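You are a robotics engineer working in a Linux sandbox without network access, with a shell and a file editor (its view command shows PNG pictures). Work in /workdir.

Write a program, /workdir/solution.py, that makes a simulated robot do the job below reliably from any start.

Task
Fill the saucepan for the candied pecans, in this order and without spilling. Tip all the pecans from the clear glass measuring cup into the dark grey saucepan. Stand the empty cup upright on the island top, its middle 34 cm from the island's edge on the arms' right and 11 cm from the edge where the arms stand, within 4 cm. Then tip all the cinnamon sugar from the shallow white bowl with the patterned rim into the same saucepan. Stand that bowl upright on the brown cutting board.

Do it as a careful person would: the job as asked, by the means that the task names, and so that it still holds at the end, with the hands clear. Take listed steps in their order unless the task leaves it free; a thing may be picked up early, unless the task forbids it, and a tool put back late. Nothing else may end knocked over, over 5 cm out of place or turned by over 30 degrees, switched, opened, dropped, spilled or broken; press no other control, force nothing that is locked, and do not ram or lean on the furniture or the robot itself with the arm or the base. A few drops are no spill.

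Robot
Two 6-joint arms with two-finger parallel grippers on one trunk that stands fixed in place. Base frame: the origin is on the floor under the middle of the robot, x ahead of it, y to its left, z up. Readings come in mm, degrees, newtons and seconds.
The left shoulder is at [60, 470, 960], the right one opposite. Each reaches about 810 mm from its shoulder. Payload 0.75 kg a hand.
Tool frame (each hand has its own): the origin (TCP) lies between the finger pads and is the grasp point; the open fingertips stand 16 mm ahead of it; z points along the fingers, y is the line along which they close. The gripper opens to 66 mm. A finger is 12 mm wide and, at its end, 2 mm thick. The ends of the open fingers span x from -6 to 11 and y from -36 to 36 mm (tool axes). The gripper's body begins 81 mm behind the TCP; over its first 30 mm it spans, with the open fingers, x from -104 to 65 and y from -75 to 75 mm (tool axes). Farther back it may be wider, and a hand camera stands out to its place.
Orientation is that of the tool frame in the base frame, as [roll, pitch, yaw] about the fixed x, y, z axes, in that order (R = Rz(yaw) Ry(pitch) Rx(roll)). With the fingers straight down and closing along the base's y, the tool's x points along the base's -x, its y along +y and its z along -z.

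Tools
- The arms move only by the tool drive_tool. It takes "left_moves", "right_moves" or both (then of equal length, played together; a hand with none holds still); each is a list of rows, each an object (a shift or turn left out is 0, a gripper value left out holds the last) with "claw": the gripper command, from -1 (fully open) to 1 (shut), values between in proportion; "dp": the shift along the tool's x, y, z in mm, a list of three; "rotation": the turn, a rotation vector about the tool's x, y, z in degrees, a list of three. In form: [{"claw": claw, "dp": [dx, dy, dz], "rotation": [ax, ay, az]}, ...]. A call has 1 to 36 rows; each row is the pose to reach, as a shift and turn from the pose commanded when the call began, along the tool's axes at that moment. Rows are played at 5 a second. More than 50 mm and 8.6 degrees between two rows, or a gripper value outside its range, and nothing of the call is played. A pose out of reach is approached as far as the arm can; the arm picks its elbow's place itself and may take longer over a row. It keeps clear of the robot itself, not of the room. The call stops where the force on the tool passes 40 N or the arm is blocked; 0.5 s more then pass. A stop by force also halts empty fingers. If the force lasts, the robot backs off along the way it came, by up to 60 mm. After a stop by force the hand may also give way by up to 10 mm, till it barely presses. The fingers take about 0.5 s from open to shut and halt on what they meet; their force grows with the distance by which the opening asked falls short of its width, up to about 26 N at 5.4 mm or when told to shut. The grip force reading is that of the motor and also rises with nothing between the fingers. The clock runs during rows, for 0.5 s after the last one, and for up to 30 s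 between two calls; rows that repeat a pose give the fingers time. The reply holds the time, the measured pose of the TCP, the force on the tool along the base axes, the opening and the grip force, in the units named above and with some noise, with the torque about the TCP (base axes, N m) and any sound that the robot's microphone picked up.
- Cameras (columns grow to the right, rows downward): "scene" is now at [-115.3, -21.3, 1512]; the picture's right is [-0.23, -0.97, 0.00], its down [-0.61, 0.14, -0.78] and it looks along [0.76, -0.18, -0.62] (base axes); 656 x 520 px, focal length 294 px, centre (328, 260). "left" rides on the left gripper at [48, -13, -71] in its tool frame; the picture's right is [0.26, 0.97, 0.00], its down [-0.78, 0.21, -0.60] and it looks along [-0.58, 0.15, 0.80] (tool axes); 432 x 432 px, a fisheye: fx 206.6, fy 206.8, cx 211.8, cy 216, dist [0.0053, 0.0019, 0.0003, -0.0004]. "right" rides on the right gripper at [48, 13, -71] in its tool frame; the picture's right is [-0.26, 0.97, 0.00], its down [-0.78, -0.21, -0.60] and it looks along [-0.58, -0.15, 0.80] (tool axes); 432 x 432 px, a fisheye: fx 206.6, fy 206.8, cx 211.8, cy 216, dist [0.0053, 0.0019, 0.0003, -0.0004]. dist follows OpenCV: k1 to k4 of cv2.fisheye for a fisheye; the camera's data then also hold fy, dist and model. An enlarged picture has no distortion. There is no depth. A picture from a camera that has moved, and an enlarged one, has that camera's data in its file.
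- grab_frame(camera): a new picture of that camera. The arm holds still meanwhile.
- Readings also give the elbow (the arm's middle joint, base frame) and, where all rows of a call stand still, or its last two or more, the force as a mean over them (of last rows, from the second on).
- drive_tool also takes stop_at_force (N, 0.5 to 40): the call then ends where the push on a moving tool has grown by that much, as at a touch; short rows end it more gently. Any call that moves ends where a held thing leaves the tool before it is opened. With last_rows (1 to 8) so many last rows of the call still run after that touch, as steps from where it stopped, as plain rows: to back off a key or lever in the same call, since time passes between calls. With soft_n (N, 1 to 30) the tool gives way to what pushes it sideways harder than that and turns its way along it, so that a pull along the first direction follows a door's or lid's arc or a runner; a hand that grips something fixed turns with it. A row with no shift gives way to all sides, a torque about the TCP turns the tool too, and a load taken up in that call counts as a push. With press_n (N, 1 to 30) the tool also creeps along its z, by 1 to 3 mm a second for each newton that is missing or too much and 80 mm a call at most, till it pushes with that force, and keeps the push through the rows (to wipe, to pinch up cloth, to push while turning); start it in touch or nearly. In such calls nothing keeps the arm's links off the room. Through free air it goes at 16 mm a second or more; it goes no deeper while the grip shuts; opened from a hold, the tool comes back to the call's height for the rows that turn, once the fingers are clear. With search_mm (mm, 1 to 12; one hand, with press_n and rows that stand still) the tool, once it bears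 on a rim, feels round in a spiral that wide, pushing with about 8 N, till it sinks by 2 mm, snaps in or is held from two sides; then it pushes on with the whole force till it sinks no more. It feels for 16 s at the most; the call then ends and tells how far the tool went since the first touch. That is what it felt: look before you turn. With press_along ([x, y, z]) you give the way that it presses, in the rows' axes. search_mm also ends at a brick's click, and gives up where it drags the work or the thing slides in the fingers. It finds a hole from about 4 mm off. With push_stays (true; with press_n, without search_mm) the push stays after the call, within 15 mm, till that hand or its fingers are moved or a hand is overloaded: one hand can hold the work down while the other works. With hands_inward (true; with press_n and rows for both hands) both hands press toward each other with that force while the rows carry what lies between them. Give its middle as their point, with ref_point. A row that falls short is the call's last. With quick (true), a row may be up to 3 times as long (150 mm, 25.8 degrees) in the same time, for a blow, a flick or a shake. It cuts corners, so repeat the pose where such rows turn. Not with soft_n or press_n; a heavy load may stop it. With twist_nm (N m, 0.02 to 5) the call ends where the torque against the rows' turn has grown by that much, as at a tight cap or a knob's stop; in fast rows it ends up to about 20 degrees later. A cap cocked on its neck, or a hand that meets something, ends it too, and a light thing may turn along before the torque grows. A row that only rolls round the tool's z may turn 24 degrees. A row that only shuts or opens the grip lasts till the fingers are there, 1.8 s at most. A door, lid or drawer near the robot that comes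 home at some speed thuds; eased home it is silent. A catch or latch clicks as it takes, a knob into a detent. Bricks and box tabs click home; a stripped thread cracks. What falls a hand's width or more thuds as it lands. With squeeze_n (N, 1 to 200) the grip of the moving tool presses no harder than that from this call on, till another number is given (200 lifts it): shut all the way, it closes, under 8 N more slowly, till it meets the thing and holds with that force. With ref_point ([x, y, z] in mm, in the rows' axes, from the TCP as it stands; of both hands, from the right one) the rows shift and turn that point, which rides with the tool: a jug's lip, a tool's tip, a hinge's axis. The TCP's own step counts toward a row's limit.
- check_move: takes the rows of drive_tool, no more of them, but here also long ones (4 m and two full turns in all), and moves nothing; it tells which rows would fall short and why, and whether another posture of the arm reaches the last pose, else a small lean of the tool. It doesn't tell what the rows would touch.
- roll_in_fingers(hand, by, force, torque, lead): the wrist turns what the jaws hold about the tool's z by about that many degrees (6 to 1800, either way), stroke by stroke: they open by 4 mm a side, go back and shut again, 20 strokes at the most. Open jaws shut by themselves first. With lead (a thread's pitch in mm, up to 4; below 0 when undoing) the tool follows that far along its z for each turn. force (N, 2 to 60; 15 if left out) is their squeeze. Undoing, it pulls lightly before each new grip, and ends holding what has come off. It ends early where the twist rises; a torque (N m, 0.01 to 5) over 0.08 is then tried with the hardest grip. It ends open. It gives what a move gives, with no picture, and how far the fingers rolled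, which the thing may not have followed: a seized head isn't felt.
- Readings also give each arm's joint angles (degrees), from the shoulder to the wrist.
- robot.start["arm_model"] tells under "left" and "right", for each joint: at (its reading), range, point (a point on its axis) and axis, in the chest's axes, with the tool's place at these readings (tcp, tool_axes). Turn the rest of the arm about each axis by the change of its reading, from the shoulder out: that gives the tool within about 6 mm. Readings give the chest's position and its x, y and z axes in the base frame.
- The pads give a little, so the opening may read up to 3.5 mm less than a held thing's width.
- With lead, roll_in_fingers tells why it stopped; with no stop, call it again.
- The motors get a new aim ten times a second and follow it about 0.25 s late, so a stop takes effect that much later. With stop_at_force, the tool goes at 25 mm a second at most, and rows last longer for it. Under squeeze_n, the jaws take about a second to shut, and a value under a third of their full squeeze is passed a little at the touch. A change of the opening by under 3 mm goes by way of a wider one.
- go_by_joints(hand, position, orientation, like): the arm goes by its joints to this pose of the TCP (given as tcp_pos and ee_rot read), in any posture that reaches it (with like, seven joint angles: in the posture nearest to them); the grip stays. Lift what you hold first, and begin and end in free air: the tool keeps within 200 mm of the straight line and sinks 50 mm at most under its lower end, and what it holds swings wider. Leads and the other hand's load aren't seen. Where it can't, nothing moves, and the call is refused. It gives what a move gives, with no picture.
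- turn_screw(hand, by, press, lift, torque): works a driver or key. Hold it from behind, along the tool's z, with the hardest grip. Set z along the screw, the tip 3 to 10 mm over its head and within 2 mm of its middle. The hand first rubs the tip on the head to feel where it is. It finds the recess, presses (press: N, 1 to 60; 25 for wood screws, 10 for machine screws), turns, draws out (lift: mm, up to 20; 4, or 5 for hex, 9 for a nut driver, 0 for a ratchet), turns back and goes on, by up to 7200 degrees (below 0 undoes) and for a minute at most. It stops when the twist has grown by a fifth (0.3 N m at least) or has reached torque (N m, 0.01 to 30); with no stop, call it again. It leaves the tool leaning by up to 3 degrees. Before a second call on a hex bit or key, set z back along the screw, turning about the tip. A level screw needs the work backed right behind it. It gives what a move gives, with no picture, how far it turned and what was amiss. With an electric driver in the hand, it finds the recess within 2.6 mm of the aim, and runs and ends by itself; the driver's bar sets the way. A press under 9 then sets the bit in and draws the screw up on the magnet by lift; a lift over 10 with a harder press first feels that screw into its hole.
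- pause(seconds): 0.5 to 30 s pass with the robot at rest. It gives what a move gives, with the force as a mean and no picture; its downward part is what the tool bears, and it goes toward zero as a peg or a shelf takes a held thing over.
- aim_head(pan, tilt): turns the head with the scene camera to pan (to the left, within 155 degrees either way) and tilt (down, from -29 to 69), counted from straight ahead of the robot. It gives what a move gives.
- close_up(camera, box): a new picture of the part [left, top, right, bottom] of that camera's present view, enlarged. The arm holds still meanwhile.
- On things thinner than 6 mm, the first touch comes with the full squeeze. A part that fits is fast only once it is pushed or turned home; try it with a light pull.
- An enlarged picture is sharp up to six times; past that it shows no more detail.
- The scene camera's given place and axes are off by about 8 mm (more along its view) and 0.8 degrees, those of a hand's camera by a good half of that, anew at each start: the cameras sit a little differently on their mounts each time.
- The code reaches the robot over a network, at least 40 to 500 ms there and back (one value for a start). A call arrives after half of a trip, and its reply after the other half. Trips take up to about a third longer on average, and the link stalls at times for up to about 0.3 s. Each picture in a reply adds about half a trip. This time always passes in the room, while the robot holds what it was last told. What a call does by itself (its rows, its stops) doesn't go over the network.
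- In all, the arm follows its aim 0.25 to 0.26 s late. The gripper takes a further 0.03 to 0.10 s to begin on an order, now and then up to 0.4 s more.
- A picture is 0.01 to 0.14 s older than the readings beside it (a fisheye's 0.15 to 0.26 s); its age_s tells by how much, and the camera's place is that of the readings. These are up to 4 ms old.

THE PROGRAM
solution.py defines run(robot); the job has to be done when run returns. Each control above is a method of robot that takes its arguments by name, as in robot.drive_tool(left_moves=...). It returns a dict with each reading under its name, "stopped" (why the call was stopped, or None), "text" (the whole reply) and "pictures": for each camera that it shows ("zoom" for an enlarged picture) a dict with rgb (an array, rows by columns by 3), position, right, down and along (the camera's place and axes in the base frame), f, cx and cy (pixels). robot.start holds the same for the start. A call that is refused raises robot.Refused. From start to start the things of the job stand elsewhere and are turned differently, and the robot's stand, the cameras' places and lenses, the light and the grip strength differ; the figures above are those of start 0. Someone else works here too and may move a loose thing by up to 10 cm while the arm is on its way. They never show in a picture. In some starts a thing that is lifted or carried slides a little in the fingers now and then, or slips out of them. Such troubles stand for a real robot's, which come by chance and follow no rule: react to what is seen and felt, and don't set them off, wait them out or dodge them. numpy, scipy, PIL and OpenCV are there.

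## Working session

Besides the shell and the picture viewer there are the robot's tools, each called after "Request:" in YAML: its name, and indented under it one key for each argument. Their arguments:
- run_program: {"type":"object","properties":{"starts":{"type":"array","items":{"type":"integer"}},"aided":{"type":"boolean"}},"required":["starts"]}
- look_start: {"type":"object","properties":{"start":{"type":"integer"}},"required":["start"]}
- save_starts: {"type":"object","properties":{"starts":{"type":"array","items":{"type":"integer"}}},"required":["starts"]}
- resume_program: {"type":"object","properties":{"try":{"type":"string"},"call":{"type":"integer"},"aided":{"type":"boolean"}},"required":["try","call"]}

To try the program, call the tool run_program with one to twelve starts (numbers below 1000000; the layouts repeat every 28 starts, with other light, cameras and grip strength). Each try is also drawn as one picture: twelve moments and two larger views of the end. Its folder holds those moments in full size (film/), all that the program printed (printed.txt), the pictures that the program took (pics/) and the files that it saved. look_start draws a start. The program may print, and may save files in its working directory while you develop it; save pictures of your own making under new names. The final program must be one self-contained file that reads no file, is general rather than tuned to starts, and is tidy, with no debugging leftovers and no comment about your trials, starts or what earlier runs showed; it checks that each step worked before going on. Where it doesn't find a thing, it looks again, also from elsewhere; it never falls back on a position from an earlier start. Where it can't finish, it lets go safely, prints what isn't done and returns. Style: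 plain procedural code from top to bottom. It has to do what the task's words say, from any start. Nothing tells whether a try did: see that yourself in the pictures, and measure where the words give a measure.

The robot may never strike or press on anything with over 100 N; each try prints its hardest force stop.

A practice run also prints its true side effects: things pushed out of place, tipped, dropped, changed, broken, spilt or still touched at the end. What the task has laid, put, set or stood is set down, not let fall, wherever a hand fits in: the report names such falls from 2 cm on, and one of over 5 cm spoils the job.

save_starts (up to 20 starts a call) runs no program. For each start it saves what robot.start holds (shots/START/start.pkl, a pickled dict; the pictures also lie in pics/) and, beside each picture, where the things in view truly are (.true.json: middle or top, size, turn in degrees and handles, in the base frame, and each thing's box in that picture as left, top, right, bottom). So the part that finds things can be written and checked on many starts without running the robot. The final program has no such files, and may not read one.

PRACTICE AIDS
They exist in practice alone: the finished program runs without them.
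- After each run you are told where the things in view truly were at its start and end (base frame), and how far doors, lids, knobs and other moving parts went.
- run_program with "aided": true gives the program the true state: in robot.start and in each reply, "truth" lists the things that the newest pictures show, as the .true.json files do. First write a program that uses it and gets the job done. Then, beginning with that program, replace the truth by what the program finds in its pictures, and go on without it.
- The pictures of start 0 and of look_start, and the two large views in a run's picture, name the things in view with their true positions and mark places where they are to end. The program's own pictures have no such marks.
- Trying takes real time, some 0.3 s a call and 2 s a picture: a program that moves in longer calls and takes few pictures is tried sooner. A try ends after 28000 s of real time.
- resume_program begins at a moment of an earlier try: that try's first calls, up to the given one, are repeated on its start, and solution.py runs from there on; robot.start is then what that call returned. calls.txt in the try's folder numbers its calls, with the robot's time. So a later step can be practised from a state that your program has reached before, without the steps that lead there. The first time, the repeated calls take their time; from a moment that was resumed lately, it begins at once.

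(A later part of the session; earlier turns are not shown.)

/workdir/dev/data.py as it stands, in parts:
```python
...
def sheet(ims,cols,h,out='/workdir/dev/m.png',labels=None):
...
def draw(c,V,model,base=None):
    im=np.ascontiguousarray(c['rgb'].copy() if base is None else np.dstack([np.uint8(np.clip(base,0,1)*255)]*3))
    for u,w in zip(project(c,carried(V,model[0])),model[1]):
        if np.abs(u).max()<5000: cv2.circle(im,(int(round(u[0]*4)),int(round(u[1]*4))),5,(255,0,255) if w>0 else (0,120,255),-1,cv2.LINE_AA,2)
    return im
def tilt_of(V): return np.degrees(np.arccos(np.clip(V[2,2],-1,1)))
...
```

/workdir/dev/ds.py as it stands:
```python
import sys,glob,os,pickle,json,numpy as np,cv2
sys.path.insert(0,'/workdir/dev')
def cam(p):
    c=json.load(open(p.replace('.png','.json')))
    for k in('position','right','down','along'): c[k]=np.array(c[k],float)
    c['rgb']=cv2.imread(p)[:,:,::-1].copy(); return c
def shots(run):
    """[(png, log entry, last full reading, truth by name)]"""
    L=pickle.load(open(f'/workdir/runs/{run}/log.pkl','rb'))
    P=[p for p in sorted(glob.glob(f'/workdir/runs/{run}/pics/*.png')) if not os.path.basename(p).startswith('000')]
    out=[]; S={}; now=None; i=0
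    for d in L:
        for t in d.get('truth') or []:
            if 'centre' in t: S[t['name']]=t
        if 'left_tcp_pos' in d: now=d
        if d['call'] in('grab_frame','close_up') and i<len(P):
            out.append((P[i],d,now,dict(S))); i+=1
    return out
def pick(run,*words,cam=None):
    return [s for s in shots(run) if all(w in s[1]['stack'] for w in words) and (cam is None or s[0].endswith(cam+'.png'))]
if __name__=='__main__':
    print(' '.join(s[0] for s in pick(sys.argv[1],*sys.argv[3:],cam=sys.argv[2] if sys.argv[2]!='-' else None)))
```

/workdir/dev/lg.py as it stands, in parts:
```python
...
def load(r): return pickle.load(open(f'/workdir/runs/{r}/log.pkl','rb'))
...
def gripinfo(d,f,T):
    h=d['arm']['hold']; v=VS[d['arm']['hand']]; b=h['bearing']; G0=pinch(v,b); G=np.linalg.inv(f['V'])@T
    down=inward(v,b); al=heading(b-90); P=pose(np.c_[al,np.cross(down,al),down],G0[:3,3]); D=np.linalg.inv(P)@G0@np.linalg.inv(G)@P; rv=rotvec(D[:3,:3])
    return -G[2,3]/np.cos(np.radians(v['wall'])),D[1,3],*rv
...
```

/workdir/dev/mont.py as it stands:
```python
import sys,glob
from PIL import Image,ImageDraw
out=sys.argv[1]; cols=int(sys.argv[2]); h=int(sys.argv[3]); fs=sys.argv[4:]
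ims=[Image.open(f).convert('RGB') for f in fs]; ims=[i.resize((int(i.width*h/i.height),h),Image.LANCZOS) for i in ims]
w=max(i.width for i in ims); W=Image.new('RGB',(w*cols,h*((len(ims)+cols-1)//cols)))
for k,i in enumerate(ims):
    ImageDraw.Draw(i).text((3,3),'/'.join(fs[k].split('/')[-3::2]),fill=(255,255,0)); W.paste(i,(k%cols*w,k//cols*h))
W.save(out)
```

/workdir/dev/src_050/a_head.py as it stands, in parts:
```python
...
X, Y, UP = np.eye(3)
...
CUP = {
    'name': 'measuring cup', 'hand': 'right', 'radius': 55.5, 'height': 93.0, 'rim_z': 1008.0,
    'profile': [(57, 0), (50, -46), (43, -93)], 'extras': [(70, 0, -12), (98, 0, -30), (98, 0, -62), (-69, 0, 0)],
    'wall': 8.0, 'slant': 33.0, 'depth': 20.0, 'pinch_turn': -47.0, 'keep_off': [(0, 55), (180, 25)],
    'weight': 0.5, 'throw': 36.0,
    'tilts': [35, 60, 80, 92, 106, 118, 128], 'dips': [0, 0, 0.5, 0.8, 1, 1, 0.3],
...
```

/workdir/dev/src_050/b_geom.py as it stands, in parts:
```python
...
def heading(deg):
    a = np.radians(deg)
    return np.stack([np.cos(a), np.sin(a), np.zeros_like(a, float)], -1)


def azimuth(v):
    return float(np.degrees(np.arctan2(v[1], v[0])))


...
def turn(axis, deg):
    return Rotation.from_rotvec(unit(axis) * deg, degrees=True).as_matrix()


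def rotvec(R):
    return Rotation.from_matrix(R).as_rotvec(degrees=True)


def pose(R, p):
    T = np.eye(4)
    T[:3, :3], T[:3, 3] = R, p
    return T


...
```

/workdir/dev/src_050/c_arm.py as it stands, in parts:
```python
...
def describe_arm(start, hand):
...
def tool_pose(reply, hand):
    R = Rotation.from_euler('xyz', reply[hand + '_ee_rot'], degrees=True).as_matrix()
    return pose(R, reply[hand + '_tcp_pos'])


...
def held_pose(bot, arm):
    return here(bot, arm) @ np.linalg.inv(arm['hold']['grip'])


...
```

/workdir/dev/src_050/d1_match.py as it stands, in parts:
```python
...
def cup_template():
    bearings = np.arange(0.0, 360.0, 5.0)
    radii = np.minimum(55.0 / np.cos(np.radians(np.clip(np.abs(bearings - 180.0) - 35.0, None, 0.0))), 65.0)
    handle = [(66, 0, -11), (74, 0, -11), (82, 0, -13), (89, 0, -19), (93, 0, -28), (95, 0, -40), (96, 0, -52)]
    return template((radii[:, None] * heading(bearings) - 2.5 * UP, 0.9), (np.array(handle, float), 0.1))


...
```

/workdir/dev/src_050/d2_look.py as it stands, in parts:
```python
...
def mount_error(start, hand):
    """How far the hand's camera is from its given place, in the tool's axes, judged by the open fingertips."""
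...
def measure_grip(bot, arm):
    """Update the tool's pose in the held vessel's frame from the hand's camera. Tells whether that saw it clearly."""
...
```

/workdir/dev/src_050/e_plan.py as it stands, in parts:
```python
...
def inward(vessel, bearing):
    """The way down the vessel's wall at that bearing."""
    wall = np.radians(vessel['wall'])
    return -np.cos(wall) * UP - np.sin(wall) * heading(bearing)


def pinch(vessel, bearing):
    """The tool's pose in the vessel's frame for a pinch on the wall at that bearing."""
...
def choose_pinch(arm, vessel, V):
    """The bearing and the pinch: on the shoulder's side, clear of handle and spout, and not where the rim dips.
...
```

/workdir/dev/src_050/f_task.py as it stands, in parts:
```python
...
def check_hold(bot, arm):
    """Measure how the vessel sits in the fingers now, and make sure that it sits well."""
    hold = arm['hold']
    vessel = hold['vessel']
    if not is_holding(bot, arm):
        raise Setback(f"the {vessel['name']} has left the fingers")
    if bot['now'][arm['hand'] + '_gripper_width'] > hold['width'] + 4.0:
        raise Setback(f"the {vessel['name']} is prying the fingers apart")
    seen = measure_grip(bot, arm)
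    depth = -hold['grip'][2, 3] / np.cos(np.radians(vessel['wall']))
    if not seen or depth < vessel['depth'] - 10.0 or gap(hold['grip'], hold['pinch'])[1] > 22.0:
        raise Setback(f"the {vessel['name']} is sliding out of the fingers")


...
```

```bash
cd /workdir/dev; python3 lg.py 051_start400 20 60 | cut -c1-200; cat insp.py perr.py; ls ../runs/051_start400 ../runs/051_start400/pics
```

```text
20    pic right empty_into_pan>lift>measure_grip  [0.95 [ 497 -189 1098] yaw109 tilt5] d25 y2 h7 t5 s-0
21 t21 empty_into_pan>lift p[ 450 -174 1101] sag[-2.1  1.3 -1.1  1.9] F[ -1  -1 -13] w7.0 V[ 486 -181 1079] y-72 t1 z[1031 1128] PAN[548  47 988] y0   
22    pic right empty_into_pan>lift>measure_grip  [0.94 [ 499 -190 1128] yaw109 tilt5] d23 y2 h8 t5 s-1
23    pic zoom empty_into_pan>tip_out>find  [0.93 [ 464   59 1006] yaw0 tilt0]
24 t27 empty_into_pan>tip_out p[ 261  -27 1132] sag[-2.   1.5 -0.4  2.3] F[-15 -15 -14] w6.0 V[ 272    0 1110] y-18 t38 z[1025 1195]   
25    pic right empty_into_pan>tip_out>measure_grip  [0.91 [ 314    0 1131] yaw158 tilt34] d23 y3 h6 t6 s-1
26 t31 empty_into_pan>tip_out p[ 335   64 1133] sag[-1.6  1.2 -1.5  3.5] F[-18 -18 -11] w5.5 V[ 348   91 1114] y-43 t63 z[1020 1208]   
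27    pic right empty_into_pan>tip_out>measure_grip  [0.87 [ 391   74 1112] yaw134 tilt60] d23 y4 h5 t7 s-3
28    pic zoom empty_into_pan>tip_out>pan_has_moved  [0.37 [ 452   61 1006] yaw0 tilt0] [0.38 [ 451   61 1006] yaw0 tilt0]
29    pic zoom empty_into_pan>tip_out>reading_error  [0.49 [ 396   63 1120] yaw130 tilt59]
30 t40 empty_into_pan>tip_out p[ 409   96 1111] sag[-1.8  1.4 -0.9  4.3] F[-15 -15  -6] w4.5 V[ 416  121 1089] y-139 t89 z[ 993 1185]   
31    pic zoom empty_into_pan>tip_out>reading_error  [0.40 [ 447   90 1078] yaw37 tilt90]
32 t47 empty_into_pan>tip_out p[ 465   47 1126] sag[-0.3  1.6 -0.7  4.7] F[ 9  8 -1] w4.5 V[ 466   77 1118] y177 t124 z[1015 1221]   
33 t50 empty_into_pan>tip_out p[ 462   48 1126] sag[-0.   1.3 -1.   2.5] F[-7 -6 -5] w4.5 V[ 462   78 1118] y179 t124 z[1015 1221]   
34 t51 empty_into_pan>tip_out p[ 462   48 1127] sag[-0.   1.3 -1.   2.5] F[-7 -5 -5] w4.5 V[ 462   78 1118] y179 t124 z[1015 1221]   
35    pic zoom empty_into_pan>tip_out 
36 t54 empty_into_pan>tip_out p[ 338   11 1126] sag[-0.   1.3 -1.   2.5] F[-3 -1 -4] w4.5 V[ 316   28 1118] y-140 t123 z[1014 1222]   
37 t55 empty_into_pan>tip_out p[ 334    8 1154] sag[-0.   1.3 -1.   2.5] F[  5   5 -12] w4.5 V[ 312   24 1146] y-140 t124 z[1043 1250]   
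38 t61 empty_into_pan>tip_out p[ 254  -28 1131] sag[-0.   1.3 -1.   2.5] F[ 6  4 -8] w4.5 V[ 266    0 1111] y-13 t34 z[1025 1197]   
39 t62 empty_into_pan>tip_out p[ 254  -28 1131] sag[-0.   1.3 -1.   2.5] F[ 9 10  0] w4.5 V[ 266    0 1111] y-13 t34 z[1025 1197]   
40 t66 empty_into_pan>tip_out p[ 446 -172 1098] sag[-0.   1.3 -1.   2.5] F[18 13  4] w4.5 V[ 484 -175 1081] y-62 t9 z[1021 1141]   
41    pic right empty_into_pan>measure_grip  [0.71 [ 496 -184 1131] yaw112 tilt15] d19 y5 h-4 t6 s-5
42    pic right empty_into_pan>is_empty 
43 t68 set_down p[ 371 -171 1106] sag[-1.4  1.6 -0.3  1.6] F[16 10  3] w4.5 V[ 405 -174 1084] y-66 t3 z[1033 1135]   
44 t70 set_down p[ 372 -170 1007] sag[ 0.1  1.2 -1.5  0. ] F[1 1 4] w4.5 V[ 407 -174  984] y-67 t2 z[ 934 1034]   
45 t71 set_down>feel_for_surface p[ 370 -171  996] sag[-0.8  1.2 -0.5  0.8] F[1 0 4] w4.5 V[ 405 -175  973] y-67 t2 z[ 924 1023]   
46 t72 set_down>feel_for_surface p[ 371 -171  988] sag[-0.8  1.2 -0.5  0.8] F[0 1 4] w4.5 V[ 406 -175  966] y-67 t2 z[ 916 1015]   
47 t73 set_down>feel_for_surface p[ 371 -170  985] sag[-0.8  1.2 -0.5  0.8] F[ 2  2 12] w4.5 V[ 407 -174  963] y-67 t2 z[ 914 1012]   
48 t74 set_down>feel_for_surface p[ 372 -169  984] sag[-0.8  1.2 -0.5  0.8] F[ 0  2 22] w4.8 V[ 407 -174  963] y-68 t2 z[ 914 1012]   
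49 t75 set_down>withdraw p[ 372 -169  984] sag[ 0.   0.6 -0.3  0. ] F[-1 -1 -5] w4.8 V[ 407 -174  963] y-68 t2 z[ 914 1012]   
50 t77 set_down>withdraw>set_claw p[ 371 -170  984] sag[ 0.   0.6 -0.3  0. ] F[-4 -3 -4] w32.8 V[ 408 -173  961] y-67 t0 z[ 915 1008]   
51 t78 set_down>withdraw p[ 367 -169 1009] sag[ 0.   0.6 -0.3  0. ] F[  1  -1 -10] w32.8 V[ 408 -173  961] y-67 t0 z[ 915 1008]   
52 t79 set_down>withdraw p[ 359 -166 1042] sag[-1.2  0.5 -0.1  2.7] F[  1  -1 -10] w32.8 V[ 408 -173  961] y-67 t0 z[ 915 1008]   
53 t81 set_down>withdraw p[ 358 -164 1100] sag[-1.1  0.5 -0.4  2.7] F[ 1 -1 -9] w32.8 V[ 408 -173  961] y-67 t0 z[ 915 1008]   
54 t83  p[ 302 -468 1159] sag[-3.3  0.5 -0.4  3.2] F[ 1  1 -9] w32.8 V[ 408 -173  961] y-67 t0 z[ 915 1008]   
55    pic scene check_placed>find  [0.97 [ 308 -511  915] yaw-0 tilt0]
56    pic zoom check_placed>find  [0.91 [ 423 -182 1010] yaw114 tilt0]
"""insp.py NNN..: rectified top views of the pan's surroundings from both hands' inspection pictures"""
import sys,glob,pickle,os,numpy as np,cv2
exec(''.join(open(f'/workdir/src/{f}.py').read() for f in ('a_head','b_geom','c_arm','d1_match')))
rs=sorted([p for a in sys.argv[1:] for p in glob.glob(f'/workdir/runs/{a}_*')],key=lambda r:int(r.split('start')[1])); ims=[]
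for r in rs:
    for h in ('head','right','left'):
        f=f'{r}/inspect_{h}.pkl'; im=np.zeros((300,300,3),np.uint8)
        if os.path.exists(f):
            c=pickle.load(open(f,'rb')); L=pickle.load(open(r+'/log.pkl','rb'))
            pan=np.array([t for t in L[0]['truth'] if t['name']=='saucepan'][0]['centre'])-[88.5,0,0]
            g=np.linspace(230,-230,300); x,y=np.meshgrid(g+pan[0]+30,g+pan[1]+dict(head=0,right=-30,left=60)[h],indexing='ij')
            im=cv2.remap(c['rgb'],project(c,np.dstack([x,y,0*x+925])).astype(np.float32),None,cv2.INTER_CUBIC)[...,::-1].copy()
        cv2.putText(im,r.split('start')[1]+h[0],(3,14),0,.5,(0,255,255),1); ims.append(im)
ims=[cv2.resize(i,(210,210),interpolation=cv2.INTER_AREA) for i in ims]
while len(ims)%9: ims.append(0*ims[0])
cv2.imwrite('/workdir/dev/m.png',np.vstack([np.hstack(ims[i:i+9]) for i in range(0,len(ims),9)]))
"""true lip (along pour, across, over rim) and tilt after each call of the cup's pour"""
import sys,os
args=sys.argv[1:]; sys.argv=['x']
exec(open('/workdir/dev/lg.py').read().split("if __name__")[0])
for r in sorted([os.path.basename(p) for a in args for p in glob.glob(f'/workdir/runs/{a}_*')],key=lambda r:int(r.split('start')[1])):
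    L=load(r); S={}; on=False; pans=set(); sc=[]
    for d in L:
        for t in d.get('truth') or []:
            if 'centre' in t: S[t['name']]=t
        if 'saucepan' in S: pans.add((*S['saucepan']['centre'],S['saucepan']['yaw'],S['saucepan']['tilt']))
        if 'pan_has_moved' in d['stack'] and d['arm']['hand']=='right': on=True; seq=[]; sc=[]
        if on and 'reading_error' in d['stack']: sc+=[round(f['score'],2) for f in d['fits']]
        if on and d['call']=='drive_tool' and d['arm']['hold']:
            c=S['glass measuring cup']; tp=np.array([*S['saucepan']['centre'][:2],1006])-[88.5,0,0]
            V=tool_pose(d,'right')@np.linalg.inv(d['arm']['hold']['grip']); az=azimuth(V[:3,2]); tl=np.degrees(np.arccos(V[2,2]))
            R=turn(heading(az+90),c['tilt']-tl)@V[:3,:3]; W=pose(R,np.array(c['centre'])-R@[18.5,0,-46.5]); rim=carried(W,circle(57,count=90)); l=turn(UP,-az)@(rim[rim[:,2].argmin()]-tp)
            seq.append('%d(%d):%d,%d,%d'%(c['tilt'],tl,*l)+('!' if d['stopped'] else ''))
        if on and d['call']=='pause': on=False
    print(r[9:],' '.join(seq),sc,'PAN MOVED %s'%sorted(pans) if len(pans)>1 else '')
../runs/051_start400:
calls.txt
film
film.png
inspect_head.pkl
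inspect_left.pkl
inspect_left.png
inspect_right.pkl
inspect_right.png
log.pkl
pics
printed.txt
solution.py

../runs/051_start400/pics:
000_left.json
000_left.png
000_right.json
000_right.png
000_scene.json
000_scene.png
002_scene.json
002_scene.png
003_scene.json
003_scene.png
004_zoom.json
004_zoom.png
006_right.json
006_right.png
007_zoom.json
007_zoom.png
010_right.json
010_right.png
016_right.json
016_right.png
018_right.json
018_right.png
020_right.json
020_right.png
023_right.json
023_right.png
025_right.json
025_right.png
026_zoom.json
026_zoom.png
029_right.json
029_right.png
031_right.json
031_right.png
032_zoom.json
032_zoom.png
034_zoom.json
034_zoom.png
037_zoom.json
037_zoom.png
042_zoom.json
042_zoom.png
050_right.json
050_right.png
051_right.json
051_right.png
068_scene.json
068_scene.png
069_zoom.json
069_zoom.png
071_zoom.json
071_zoom.png
075_right.json
075_right.png
080_left.json
080_left.png
```

```bash
cd /workdir/dev; P=../runs/051_start400; python3 perr.py 051; python3 mont.py m.png 3 420 $P/pics/032_zoom.png $P/pics/037_zoom.png $P/pics/042_zoom.png $P/pics/071_zoom.png $P/inspect_right.png $P/inspect_left.png
```

```text
400 89(91):-36,4,11 124(128):-23,3,30 124(128):-26,-1,30 [0.49, 0.4] 
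404 83(91):-26,-4,11 118(127):-27,-2,18 118(127):-30,-5,20 [0.56, 0.42] 
410 90(91):-40,-2,20 125(127):-32,-2,39 125(127):-33,-4,40 [0.52, 0.44] 
```

View /workdir/dev/m.png

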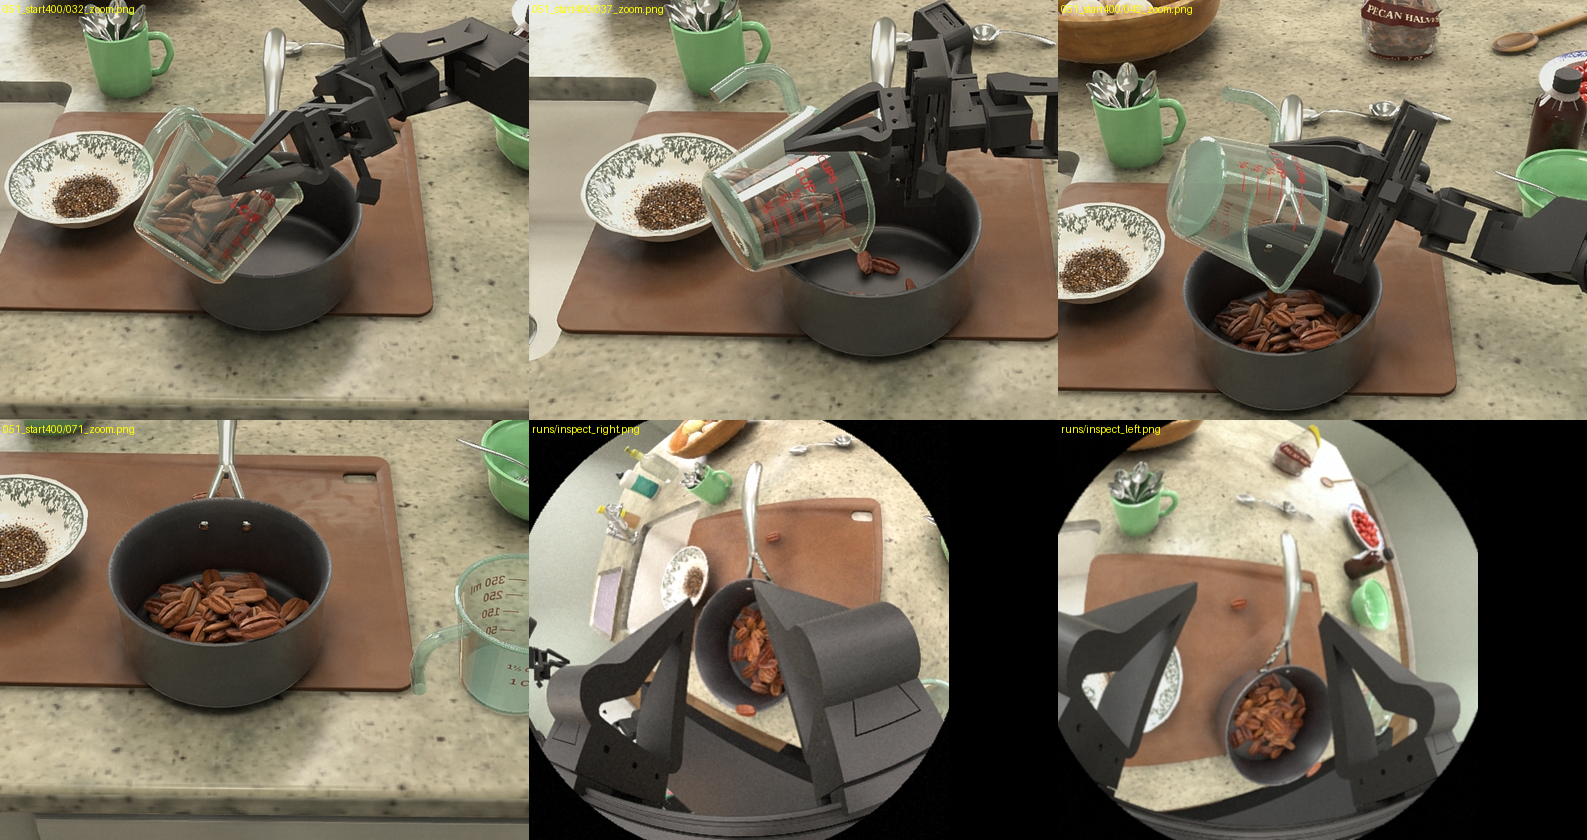

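```bash
cd /workdir/dev; P=../runs/051_start400; python3 mont.py m.png 3 600 $P/pics/042_zoom.png $P/pics/050_right.png $P/pics/068_scene.png $P/pics/071_zoom.png $P/film/1[01]*.png; ls $P/film; tail -15 $P/calls.txt
```

```text
00_0s.png
01_1s.png
02_8s.png
03_20s.png
04_32s.png
05_47s.png
06_54s.png
07_67s.png
08_78s.png
09_83s.png
10_89s.png
11_97s.png
52 79.4 s drive_tool
53 80.6 s drive_tool
54 83.2 s drive_tool
55 83.3 s grab_frame
56 83.8 s close_up
57 85.3 s pause
58 85.4 s close_up
59 88.2 s go_by_joints
60 89.4 s go_by_joints
61 89.5 s grab_frame
62 91.2 s go_by_joints
63 94.0 s go_by_joints
64 95.2 s go_by_joints
65 95.3 s grab_frame
66 97.0 s go_by_joints
```

View /workdir/dev/m.png

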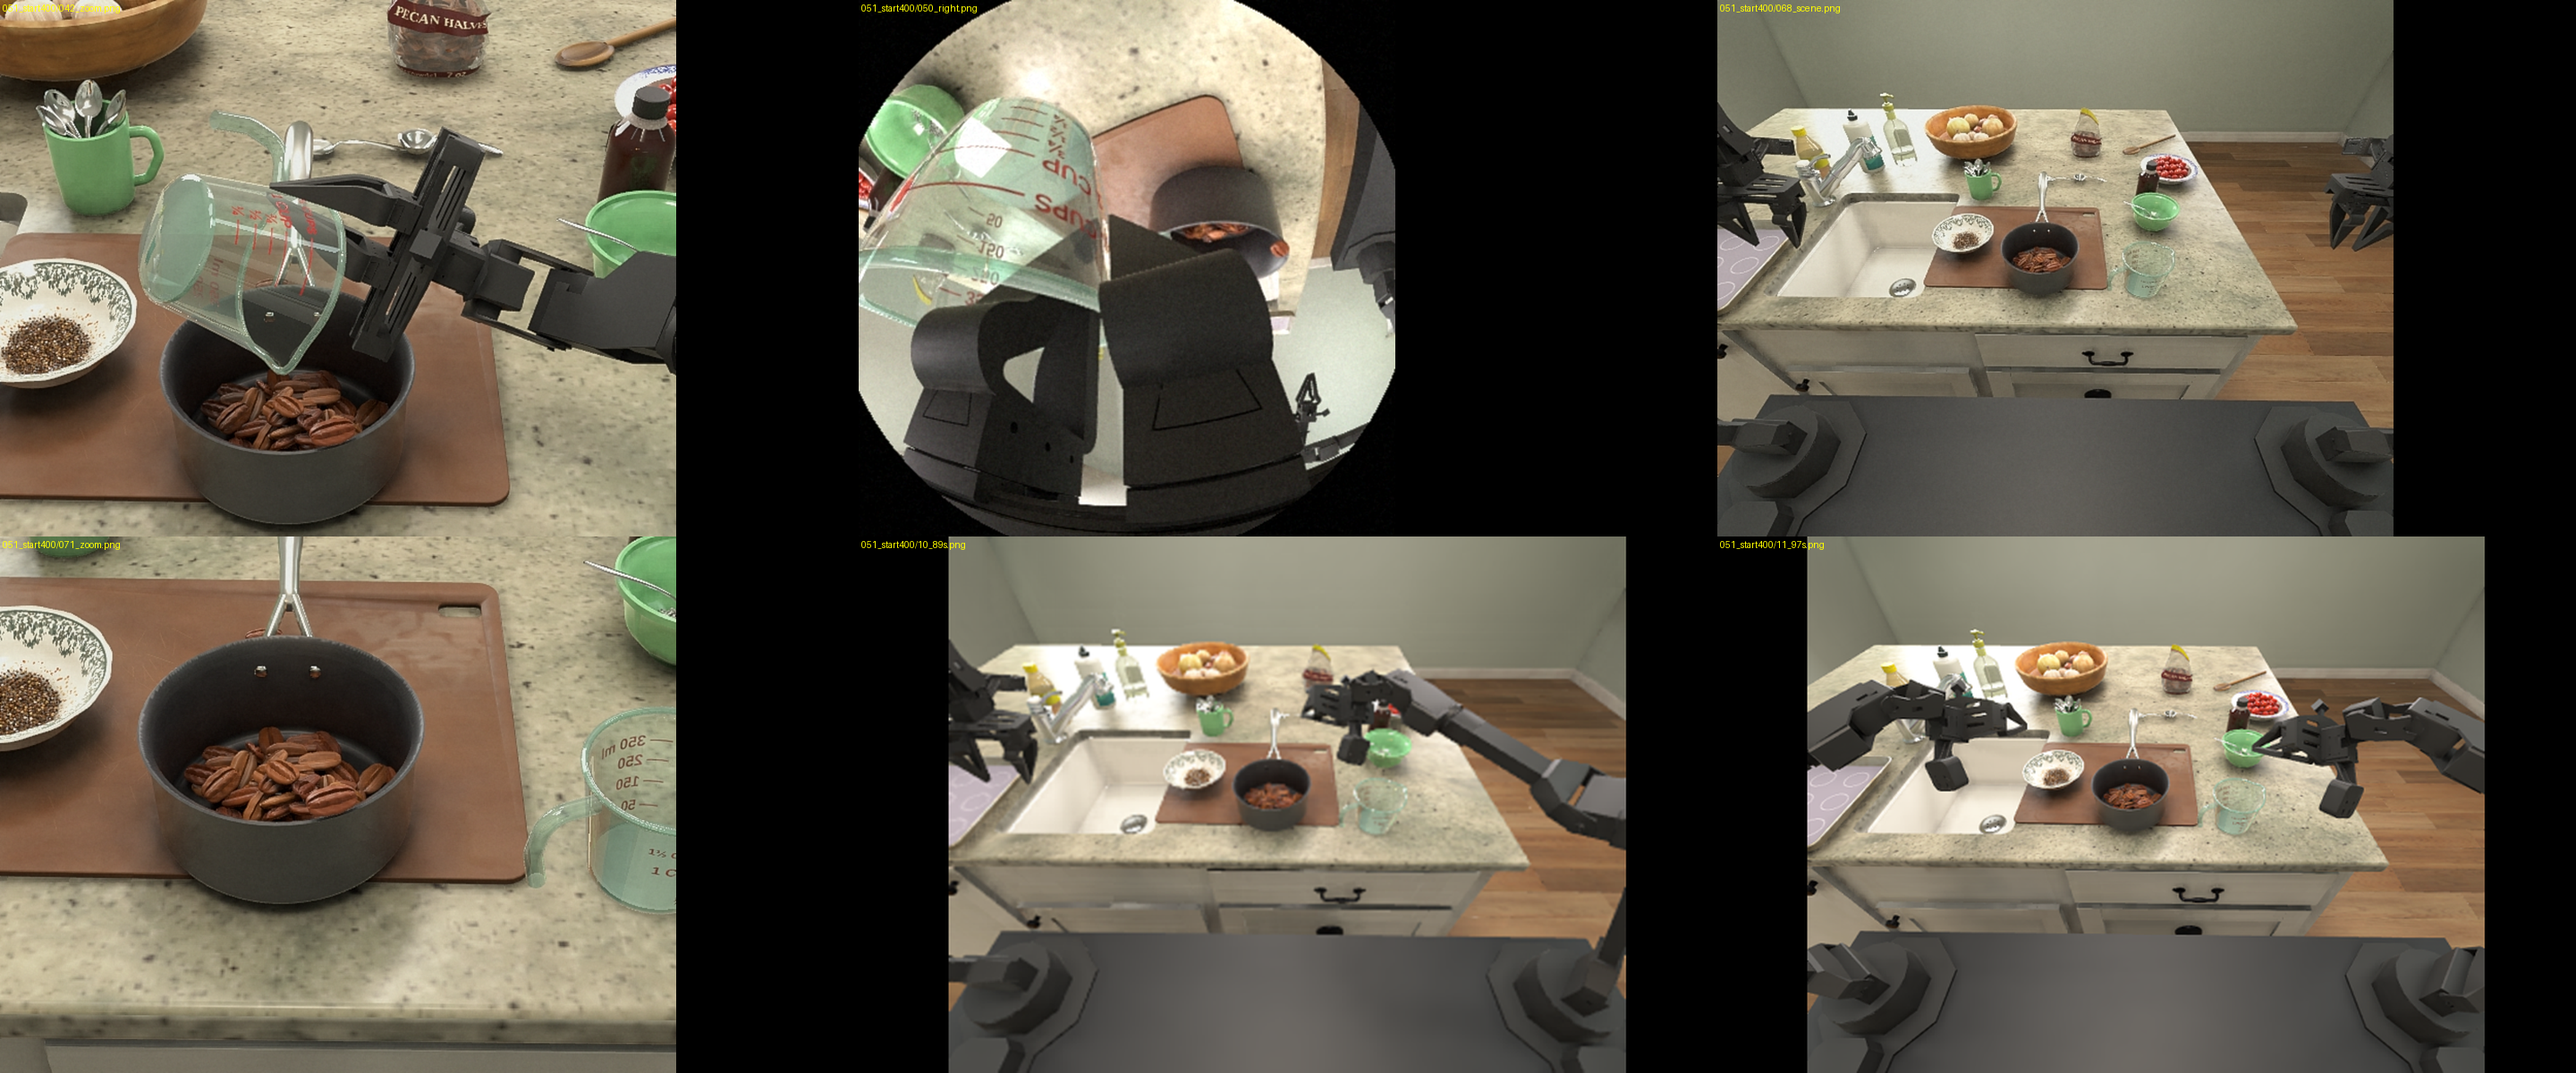

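```bash
cd /workdir/dev; cat ../runs/050_start404/pics/023_right.json; echo; cat ov.py | head -30; cat data.py | head -40
```

```text
{"position": [399.3, -245.9, 1078.5], "right": [-0.8504, 0.5255, -0.026], "down": [0.1761, 0.3307, 0.9272], "along": [0.4958, 0.7839, -0.3738], "f": 206.6, "cx": 211.8, "cy": 216.0, "fy": 206.8, "dist": [0.0053, 0.0019, 0.0003, -0.0004], "model": "fisheye", "age_s": 0.191}
import json,numpy as np,cv2
def load(p):
    c=json.load(open(p.replace('.png','.json')))
    for k in('position','right','down','along'): c[k]=np.array(c[k],float)
    c['rgb']=cv2.imread(p)[:,:,::-1].copy()
    return c
def proj(c,P):
    d=np.asarray(P,float)-c['position']; x=d@c['right'];y=d@c['down'];z=d@c['along']
    if c.get('model')=='fisheye':
        r=np.hypot(x,y)+1e-9; th=np.arctan2(r,z); k=c['dist']
        t=th*(1+k[0]*th**2+k[1]*th**4+k[2]*th**6+k[3]*th**8)
        return np.stack([c['cx']+c['f']*t*x/r,c['cy']+c['fy']*t*y/r],-1)
    return np.stack([c['cx']+c['f']*x/z,c['cy']+c.get('fy',c['f'])*y/z],-1)
def back(c,u,v,z):
    d=c['along']+c['right']*(u-c['cx'])/c['f']+c['down']*(v-c['cy'])/c['f']
    return c['position']+d*(z-c['position'][2])/d[2]
def circ(P):
    P=np.array(P)[:,:2]; A=np.c_[2*P,np.ones(len(P))]; s=np.linalg.lstsq(A,(P**2).sum(1),rcond=None)[0]
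    r=np.sqrt(s[2]+s[0]**2+s[1]**2); return s[:2].round(1),r.round(1),(np.linalg.norm(P-s[:2],axis=1)-r).round(1)
"""all pictures of aided runs with what was true"""
import sys,glob,os,pickle; sys.path.insert(0,'/workdir/dev')
import ds,numpy as np
for f in ('a_head','b_geom','c_arm','e_plan'): exec(open(f'/workdir/src/{f}.py').read())
np.set_printoptions(suppress=True,linewidth=220,precision=2)
RUNS=[os.path.basename(p) for k in('013','014','015','018','019') for p in sorted(glob.glob(f'/workdir/runs/{k}_*'))]
NM={'measuring cup':'glass measuring cup','bowl':'patterned bowl'}
def true_pose(S,v):
    t=S[NM[v['name']]]
    if v is CUP or v['name']=='measuring cup': return pose(turn(UP,t['yaw']+180),np.array([*t['centre'][:2],1008.])+18*heading(t['yaw']))
    return pose(np.eye(3),[*t['centre'][:2],t['foot_top_z'][0]+49])
def true_pan(S):
    t=S['saucepan']; return np.array([*t['centre'][:2],1006.])-88.5*heading(t['yaw'])
_C={}
def shots(r):
    if r not in _C: _C[r]=ds.shots(r)
    return _C[r]
def pick(words,cam=None,hand=None,runs=None,no=()):
    return [s for r in runs or RUNS for s in shots(r) if all(w in s[1]['stack'] for w in words) and not any(w in s[1]['stack'] for w in no) and (cam is None or s[0].endswith(cam+'.png')) and (hand is None or s[1].get('arm',{}).get('hand')==hand)]
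def name(s): return '/'.join(s[0].split('/')[-3::2])[:-4]
def sheet(ims,cols,h,out='/workdir/dev/m.png',labels=None):
    import cv2
    ims=[cv2.resize(i if i.ndim==3 else np.dstack([i]*3),(int(i.shape[1]*h/i.shape[0]),h),interpolation=cv2.INTER_AREA) for i in ims]
    w=max(i.shape[1] for i in ims); W=np.zeros((h*((len(ims)+cols-1)//cols),w*cols,3),np.uint8)
    for k,i in enumerate(ims):
        i=np.ascontiguousarray(i)
        if labels: cv2.putText(i,labels[k],(2,11),0,0.36,(0,0,0),3); cv2.putText(i,labels[k],(2,11),0,0.36,(255,255,0),1)
        W[k//cols*h:k//cols*h+h,k%cols*w:k%cols*w+i.shape[1]]=i
    cv2.imwrite(out,W[:,:,::-1])
for f in sorted(glob.glob('/workdir/src/d*.py')): exec(open(f).read())
def draw(c,V,model,base=None):
    im=np.ascontiguousarray(c['rgb'].copy() if base is None else np.dstack([np.uint8(np.clip(base,0,1)*255)]*3))
    for u,w in zip(project(c,carried(V,model[0])),model[1]):
        if np.abs(u).max()<5000: cv2.circle(im,(int(round(u[0]*4)),int(round(u[1]*4))),5,(255,0,255) if w>0 else (0,120,255),-1,cv2.LINE_AA,2)
    return im
def tilt_of(V): return np.degrees(np.arccos(np.clip(V[2,2],-1,1)))
MO=pickle.load(open('/workdir/dev/mounts.pkl','rb'))
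def hcam(s):
    c=ds.cam(s[0]); hand=s[1]['arm']['hand']; r=s[0].split('/')[-3]
    if (r,hand) in MO: c['position']=c['position']+tool_pose(s[2],hand)[:3,:3]@MO[r,hand]
```

```bash
cd /workdir/dev; cat > u1.py <<'E'
import sys,glob,pickle,numpy as np,ov
exec(open('data.py').read().split("def hcam")[0])
L=pickle.load(open('../runs/051_start404/log.pkl','rb'))
P='../runs/050_start404/pics/'
def campose(c): return pose(np.c_[c['right'],c['down'],c['along']],c['position'])
c0=ov.load(P+'000_right.png'); T0=tool_pose(L[0],'right'); M=np.linalg.inv(campose(c0))@T0
st=dict(L[0],pictures={'right':c0}); mount=mount_error(st,'right'); print(mount)
def shot(n):
    c=ov.load(P+n+'_right.png'); T=campose(c)@M; T[:3,:3]=Rotation.from_matrix(T[:3,:3]).as_matrix()
    c['position']=c['position']+T[:3,:3]@mount; return c,T
def info(hold):
    v=hold['vessel']; b=hold['bearing']; G0=pinch(v,b); G=hold['grip']
    down=inward(v,b); al=heading(b-90); Q=pose(np.c_[al,np.cross(down,al),down],G0[:3,3]); D=np.linalg.inv(Q)@G0@np.linalg.inv(G)@Q; rv=rotvec(D[:3,:3])
    return 'd%.0f x%.0f y%.0f h%.0f t%.0f s%.0f'%(-G[2,3]/np.cos(np.radians(v['wall'])),D[0,3],D[1,3],*rv)
if __name__=='__main__':
    c,T=shot('012'); V,s=match(c,glass_edges,cup_template(),pose(turn(UP,105),[495,-195,1008]),[30,30,22,8,8,20]); print(V[:3,3],azimuth(V[:3,0]),s)
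    arm=describe_arm(dict(st,arm_model=pickle.load(open('../shots/0/start.pkl','rb'))['arm_model']),'right')
    b,g=choose_pinch(arm,CUP,V); arm['hold']=dict(vessel=CUP,bearing=b,pinch=g,grip=g,rest=V,model=None); ims=[]
    _m=match
    def match(*a):
        global last
        last=_m(*a); return last
    for n in ('018','021','023','025','028'):
        c,T=shot(n); hand_picture=lambda *a:c; here=lambda *a:T
        ok=measure_grip(None,arm); W=held_pose(None,arm); print(n,T[:3,3].round(),ok,round(last[1],2),info(arm['hold']),W[:3,3].round(),tilt_of(W).round())
        ims.append(draw(c,last[0],arm['hold']['model']))
    sheet(ims,5,380)
E
python3 u1.py
```

```text
[-3.78 -1.8   2.51]
[ 490.09 -198.34 1005.19] 105.04865716667945 0.9125969266583323
018 [ 439. -184.  987.] True 0.76 d22 x-0 y-2 h-5 t1 s-2 [ 486. -200. 1011.] 4.0
021 [ 441. -184. 1009.] True 0.81 d22 x-0 y-1 h1 t5 s-2 [ 491. -203. 1024.] 9.0
023 [ 441. -178. 1045.] True 0.39 d39 x-2 y-2 h-11 t14 s-3 [ 480. -198. 1093.] 16.0
025 [ 436. -182. 1066.] False 0.34 d39 x-2 y-2 h-11 t14 s-3 [ 484. -200. 1106.] 2.0
028 [ 437. -178. 1028.] True 0.35 d59 x0 y-5 h-12 t-9 s2 [ 473. -193. 1096.] 13.0
```

View /workdir/dev/m.png

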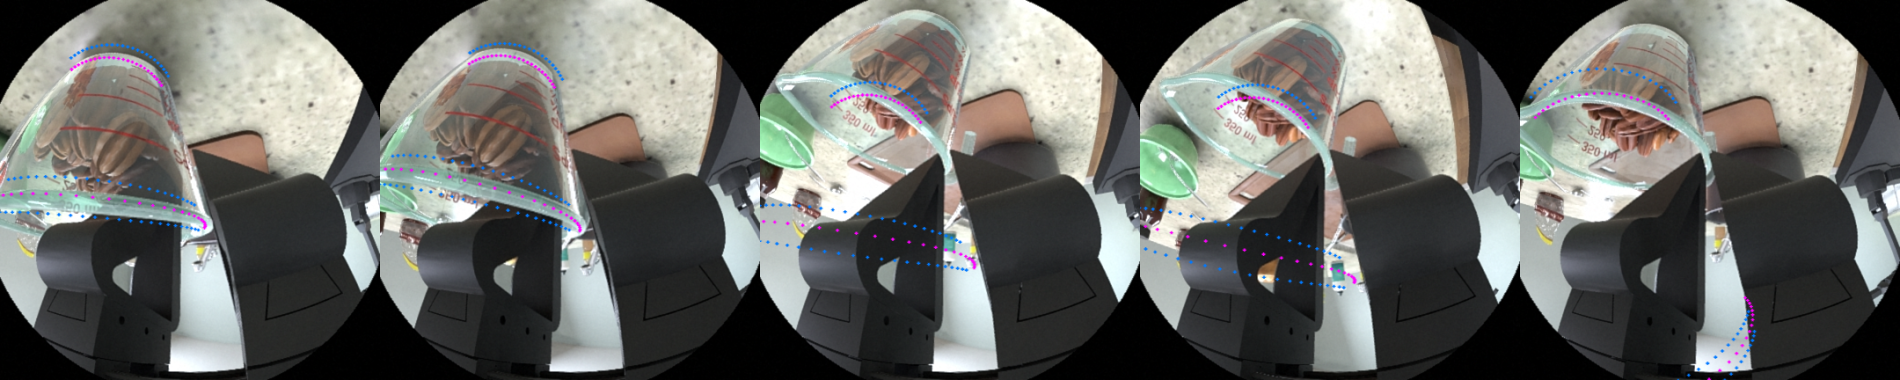

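```bash
cd /workdir; grep -H "Setback" runs/*/printed.txt | sed 's#runs/##; s#/printed.txt:Setback: the##' | awk -F' ' '{k=$1; $1=""; a[k]=a[k] ";" $0} END{for(k in a) print k a[k]}' | sort | sed 's/measuring //g; s/ the fingers//g' | cut -c1-200; cat dev/ds.py
cd dev; cat > u2.py <<'E'
import glob,os
exec(open('lg.py').read().split("if __name__")[0])
rows={'right':[],'left':[]}
for p in sorted(glob.glob('../runs/0[2-5]*/log.pkl')):
    r=p.split('/')[2]
    if r<'025': continue
    for d in load(r):
        if 'left_tcp_pos' in d: now=d
        if 'measure_grip' in d['stack'] and d.get('fits'):
            f=d['fits'][-1]; h=d['arm']['hand']; rows[h].append((r,d['n'],f['score'],now[h+'_gripper_width'],*gripinfo(d,f,tool_pose(now,h))))
for h in rows:
    A=np.array([x[2:] for x in rows[h]]); print(h,len(A)); print(np.percentile(A,[0,1,3,10,50,90,97,99,100],axis=0).round(2))
    for x in rows[h]:
        if x[2]<0.55 or x[4]<(13 if h=='right' else 8) or x[4]>31: print(x[0],x[1],np.round(x[2:],2))
E
python3 u2.py
```

```text
014_start10; right arm was stopped in row 10 (right hand): the force on the tool passed its limit at 40 N (the readings are from after the stop); the commanded pose is now the measured one.
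014_start5; bowl has left.
014_start6; bowl is sliding out of.
014_start9; cup has left.
015_start10; right arm was stopped in row 6 (right hand): the force on the tool passed its limit at 40 N (the readings are from after the stop); the commanded pose is now the measured one.
015_start17; right arm was stopped in row 6 (right hand): the force on the tool passed its limit at 40 N (the readings are from after the stop); the commanded pose is now the measured one.; right arm 
019_start30; left arm was stopped in row 11 (left hand): the held thing left the tool; the commanded pose is now the measured one.; left arm was stopped in row 4 (left hand): the force on the tool pas
019_start31; bowl is sliding out of.
020_start17; saucepan has been moved.
021_start1; bowl is sliding out of.
021_start30; bowl is prying apart.
027_start30/printed.txt:; raise Setback(f"the hand's camera doesn't find the {vessel['name']}")
027_start30/printed.txt:<run_path>.Setback:; the hand's camera doesn't find the bowl
027_start30; hand can't be lined up with the bowl.; hand's camera doesn't find the bowl.
029_start30; bowl has to be stood upright first.; bowl is sliding out of.
030_start68; cup has left.
030_start69; hand can't be lined up with the bowl.
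034_start66; cup is prying apart.; cup is sliding out of.
036_start137; cup is sliding out of.; bowl is sliding out of.
038_start206; cup is sliding out of.; cup isn't under any more.
045_start309/printed.txt:Setback; the cup has left
046_start313/printed.txt:Setback; the cup is sliding out of
046_start319/printed.txt:Setback; the right arm was stopped in row 14 (right hand): the held thing left the tool; the commanded pose is now the measured one; the cup is nowhere to be seen; the cup is 
049_start332/printed.txt:Setback; the cup has left
050_start400; right arm was stopped in row 6 (right hand): the force on the tool passed its limit at 40 N (the readings are from after the stop); the commanded pose is now the measured one.
050_start404; cup is sliding out of.; cup isn't under any more.; cup isn't under any more.; cup isn't under any more.; cup isn't under any more.; cup has to be stood upright first.
050_start410; cup is sliding out of.; cup is prying apart.
import sys,glob,os,pickle,json,numpy as np,cv2
sys.path.insert(0,'/workdir/dev')
def cam(p):
    c=json.load(open(p.replace('.png','.json')))
    for k in('position','right','down','along'): c[k]=np.array(c[k],float)
    c['rgb']=cv2.imread(p)[:,:,::-1].copy(); return c
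def shots(run):
    """[(png, log entry, last full reading, truth by name)]"""
    L=pickle.load(open(f'/workdir/runs/{run}/log.pkl','rb'))
    P=[p for p in sorted(glob.glob(f'/workdir/runs/{run}/pics/*.png')) if not os.path.basename(p).startswith('000')]
    out=[]; S={}; now=None; i=0
    for d in L:
        for t in d.get('truth') or []:
            if 'centre' in t: S[t['name']]=t
        if 'left_tcp_pos' in d: now=d
        if d['call'] in('grab_frame','close_up') and i<len(P):
            out.append((P[i],d,now,dict(S))); i+=1
    return out
def pick(run,*words,cam=None):
    return [s for s in shots(run) if all(w in s[1]['stack'] for w in words) and (cam is None or s[0].endswith(cam+'.png'))]
if __name__=='__main__':
    print(' '.join(s[0] for s in pick(sys.argv[1],*sys.argv[3:],cam=sys.argv[2] if sys.argv[2]!='-' else None)))
right 306
[[  0.46   3.7    0.12  -3.3   -7.85  -3.35 -14.93]
 [  0.54   4.2   10.39  -2.86  -6.3   -1.93 -12.8 ]
 [  0.6    4.4   15.01  -2.42  -4.35  -1.01 -10.66]
 [  0.66   5.15  17.22  -1.17  -2.22   0.43  -8.98]
 [  0.82   7.    20.12   0.97   1.99   3.06  -5.11]
 [  0.93   7.6   22.82   3.98   4.11   8.11  -2.23]
 [  0.95   8.38  24.58   5.72   5.27  13.11  -0.94]
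 [  0.96   8.8   26.98   7.35   7.29  19.32  -0.15]
 [  0.96   9.1   29.19   8.1    8.74  20.26   0.11]]
034_start66 19 [ 0.79  5.1   0.12 -2.33  8.74  3.15 -3.05]
034_start9 27 [ 0.54  6.5  20.91  3.89  1.61  2.42 -4.98]
036_start137 16 [ 0.74  6.3  10.21 -1.13  3.53  0.15 -3.12]
036_start137 18 [ 0.73  6.3   9.74 -1.21  3.98  0.4  -4.44]
036_start137 20 [ 0.81  6.3   8.61 -1.44  3.83  0.17 -5.82]
037_start137 9 [ 0.46  5.3  26.42  4.93  2.21 -3.35 -4.07]
037_start137 13 [ 0.51  5.5  26.4   5.83 -1.74 -2.92 -3.1 ]
037_start137 29 [ 0.51  4.8  28.72  6.48 -2.62  1.87 -0.51]
left 232
[[   0.52    3.      1.26   -7.92   -2.66   -8.91 -178.47]
 [   0.57    3.      3.82   -7.83   -2.35   -8.06   -3.97]
 [   0.65    3.1     9.09   -7.47   -1.62   -4.38   -3.68]
 [   0.73    3.5    12.82   -4.02   -1.11   -2.92   -2.23]
 [   0.94    3.9    16.65   -1.7     1.35   -0.33    1.87]
 [   1.01    5.18   19.24   -0.44    4.09    2.29    5.8 ]
 [   1.02    5.4    20.83   -0.07    5.17    4.99    6.3 ]
 [   1.02    5.4    21.41    0.38    5.27    7.07    6.96]
 [   1.03    5.5    23.13    1.1     5.55    7.5    10.99]]
029_start30 47 [ 0.54  4.2   1.94 -7.92  5.55 -8.89  0.7 ]
029_start30 50 [ 0.72  4.2   1.26 -7.84  5.3  -8.91  0.32]
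030_start73 78 [ 0.54  5.3  22.46 -2.1   5.19  1.74  1.29]
036_start133 79 [ 0.52  5.2  19.66 -0.77  3.79 -1.38  1.46]
036_start137 111 [ 0.71  3.5   6.77 -0.63  2.11  7.16  6.  ]
036_start137 118 [ 0.72  3.9   2.49 -1.27  4.83  5.5   6.43]
```

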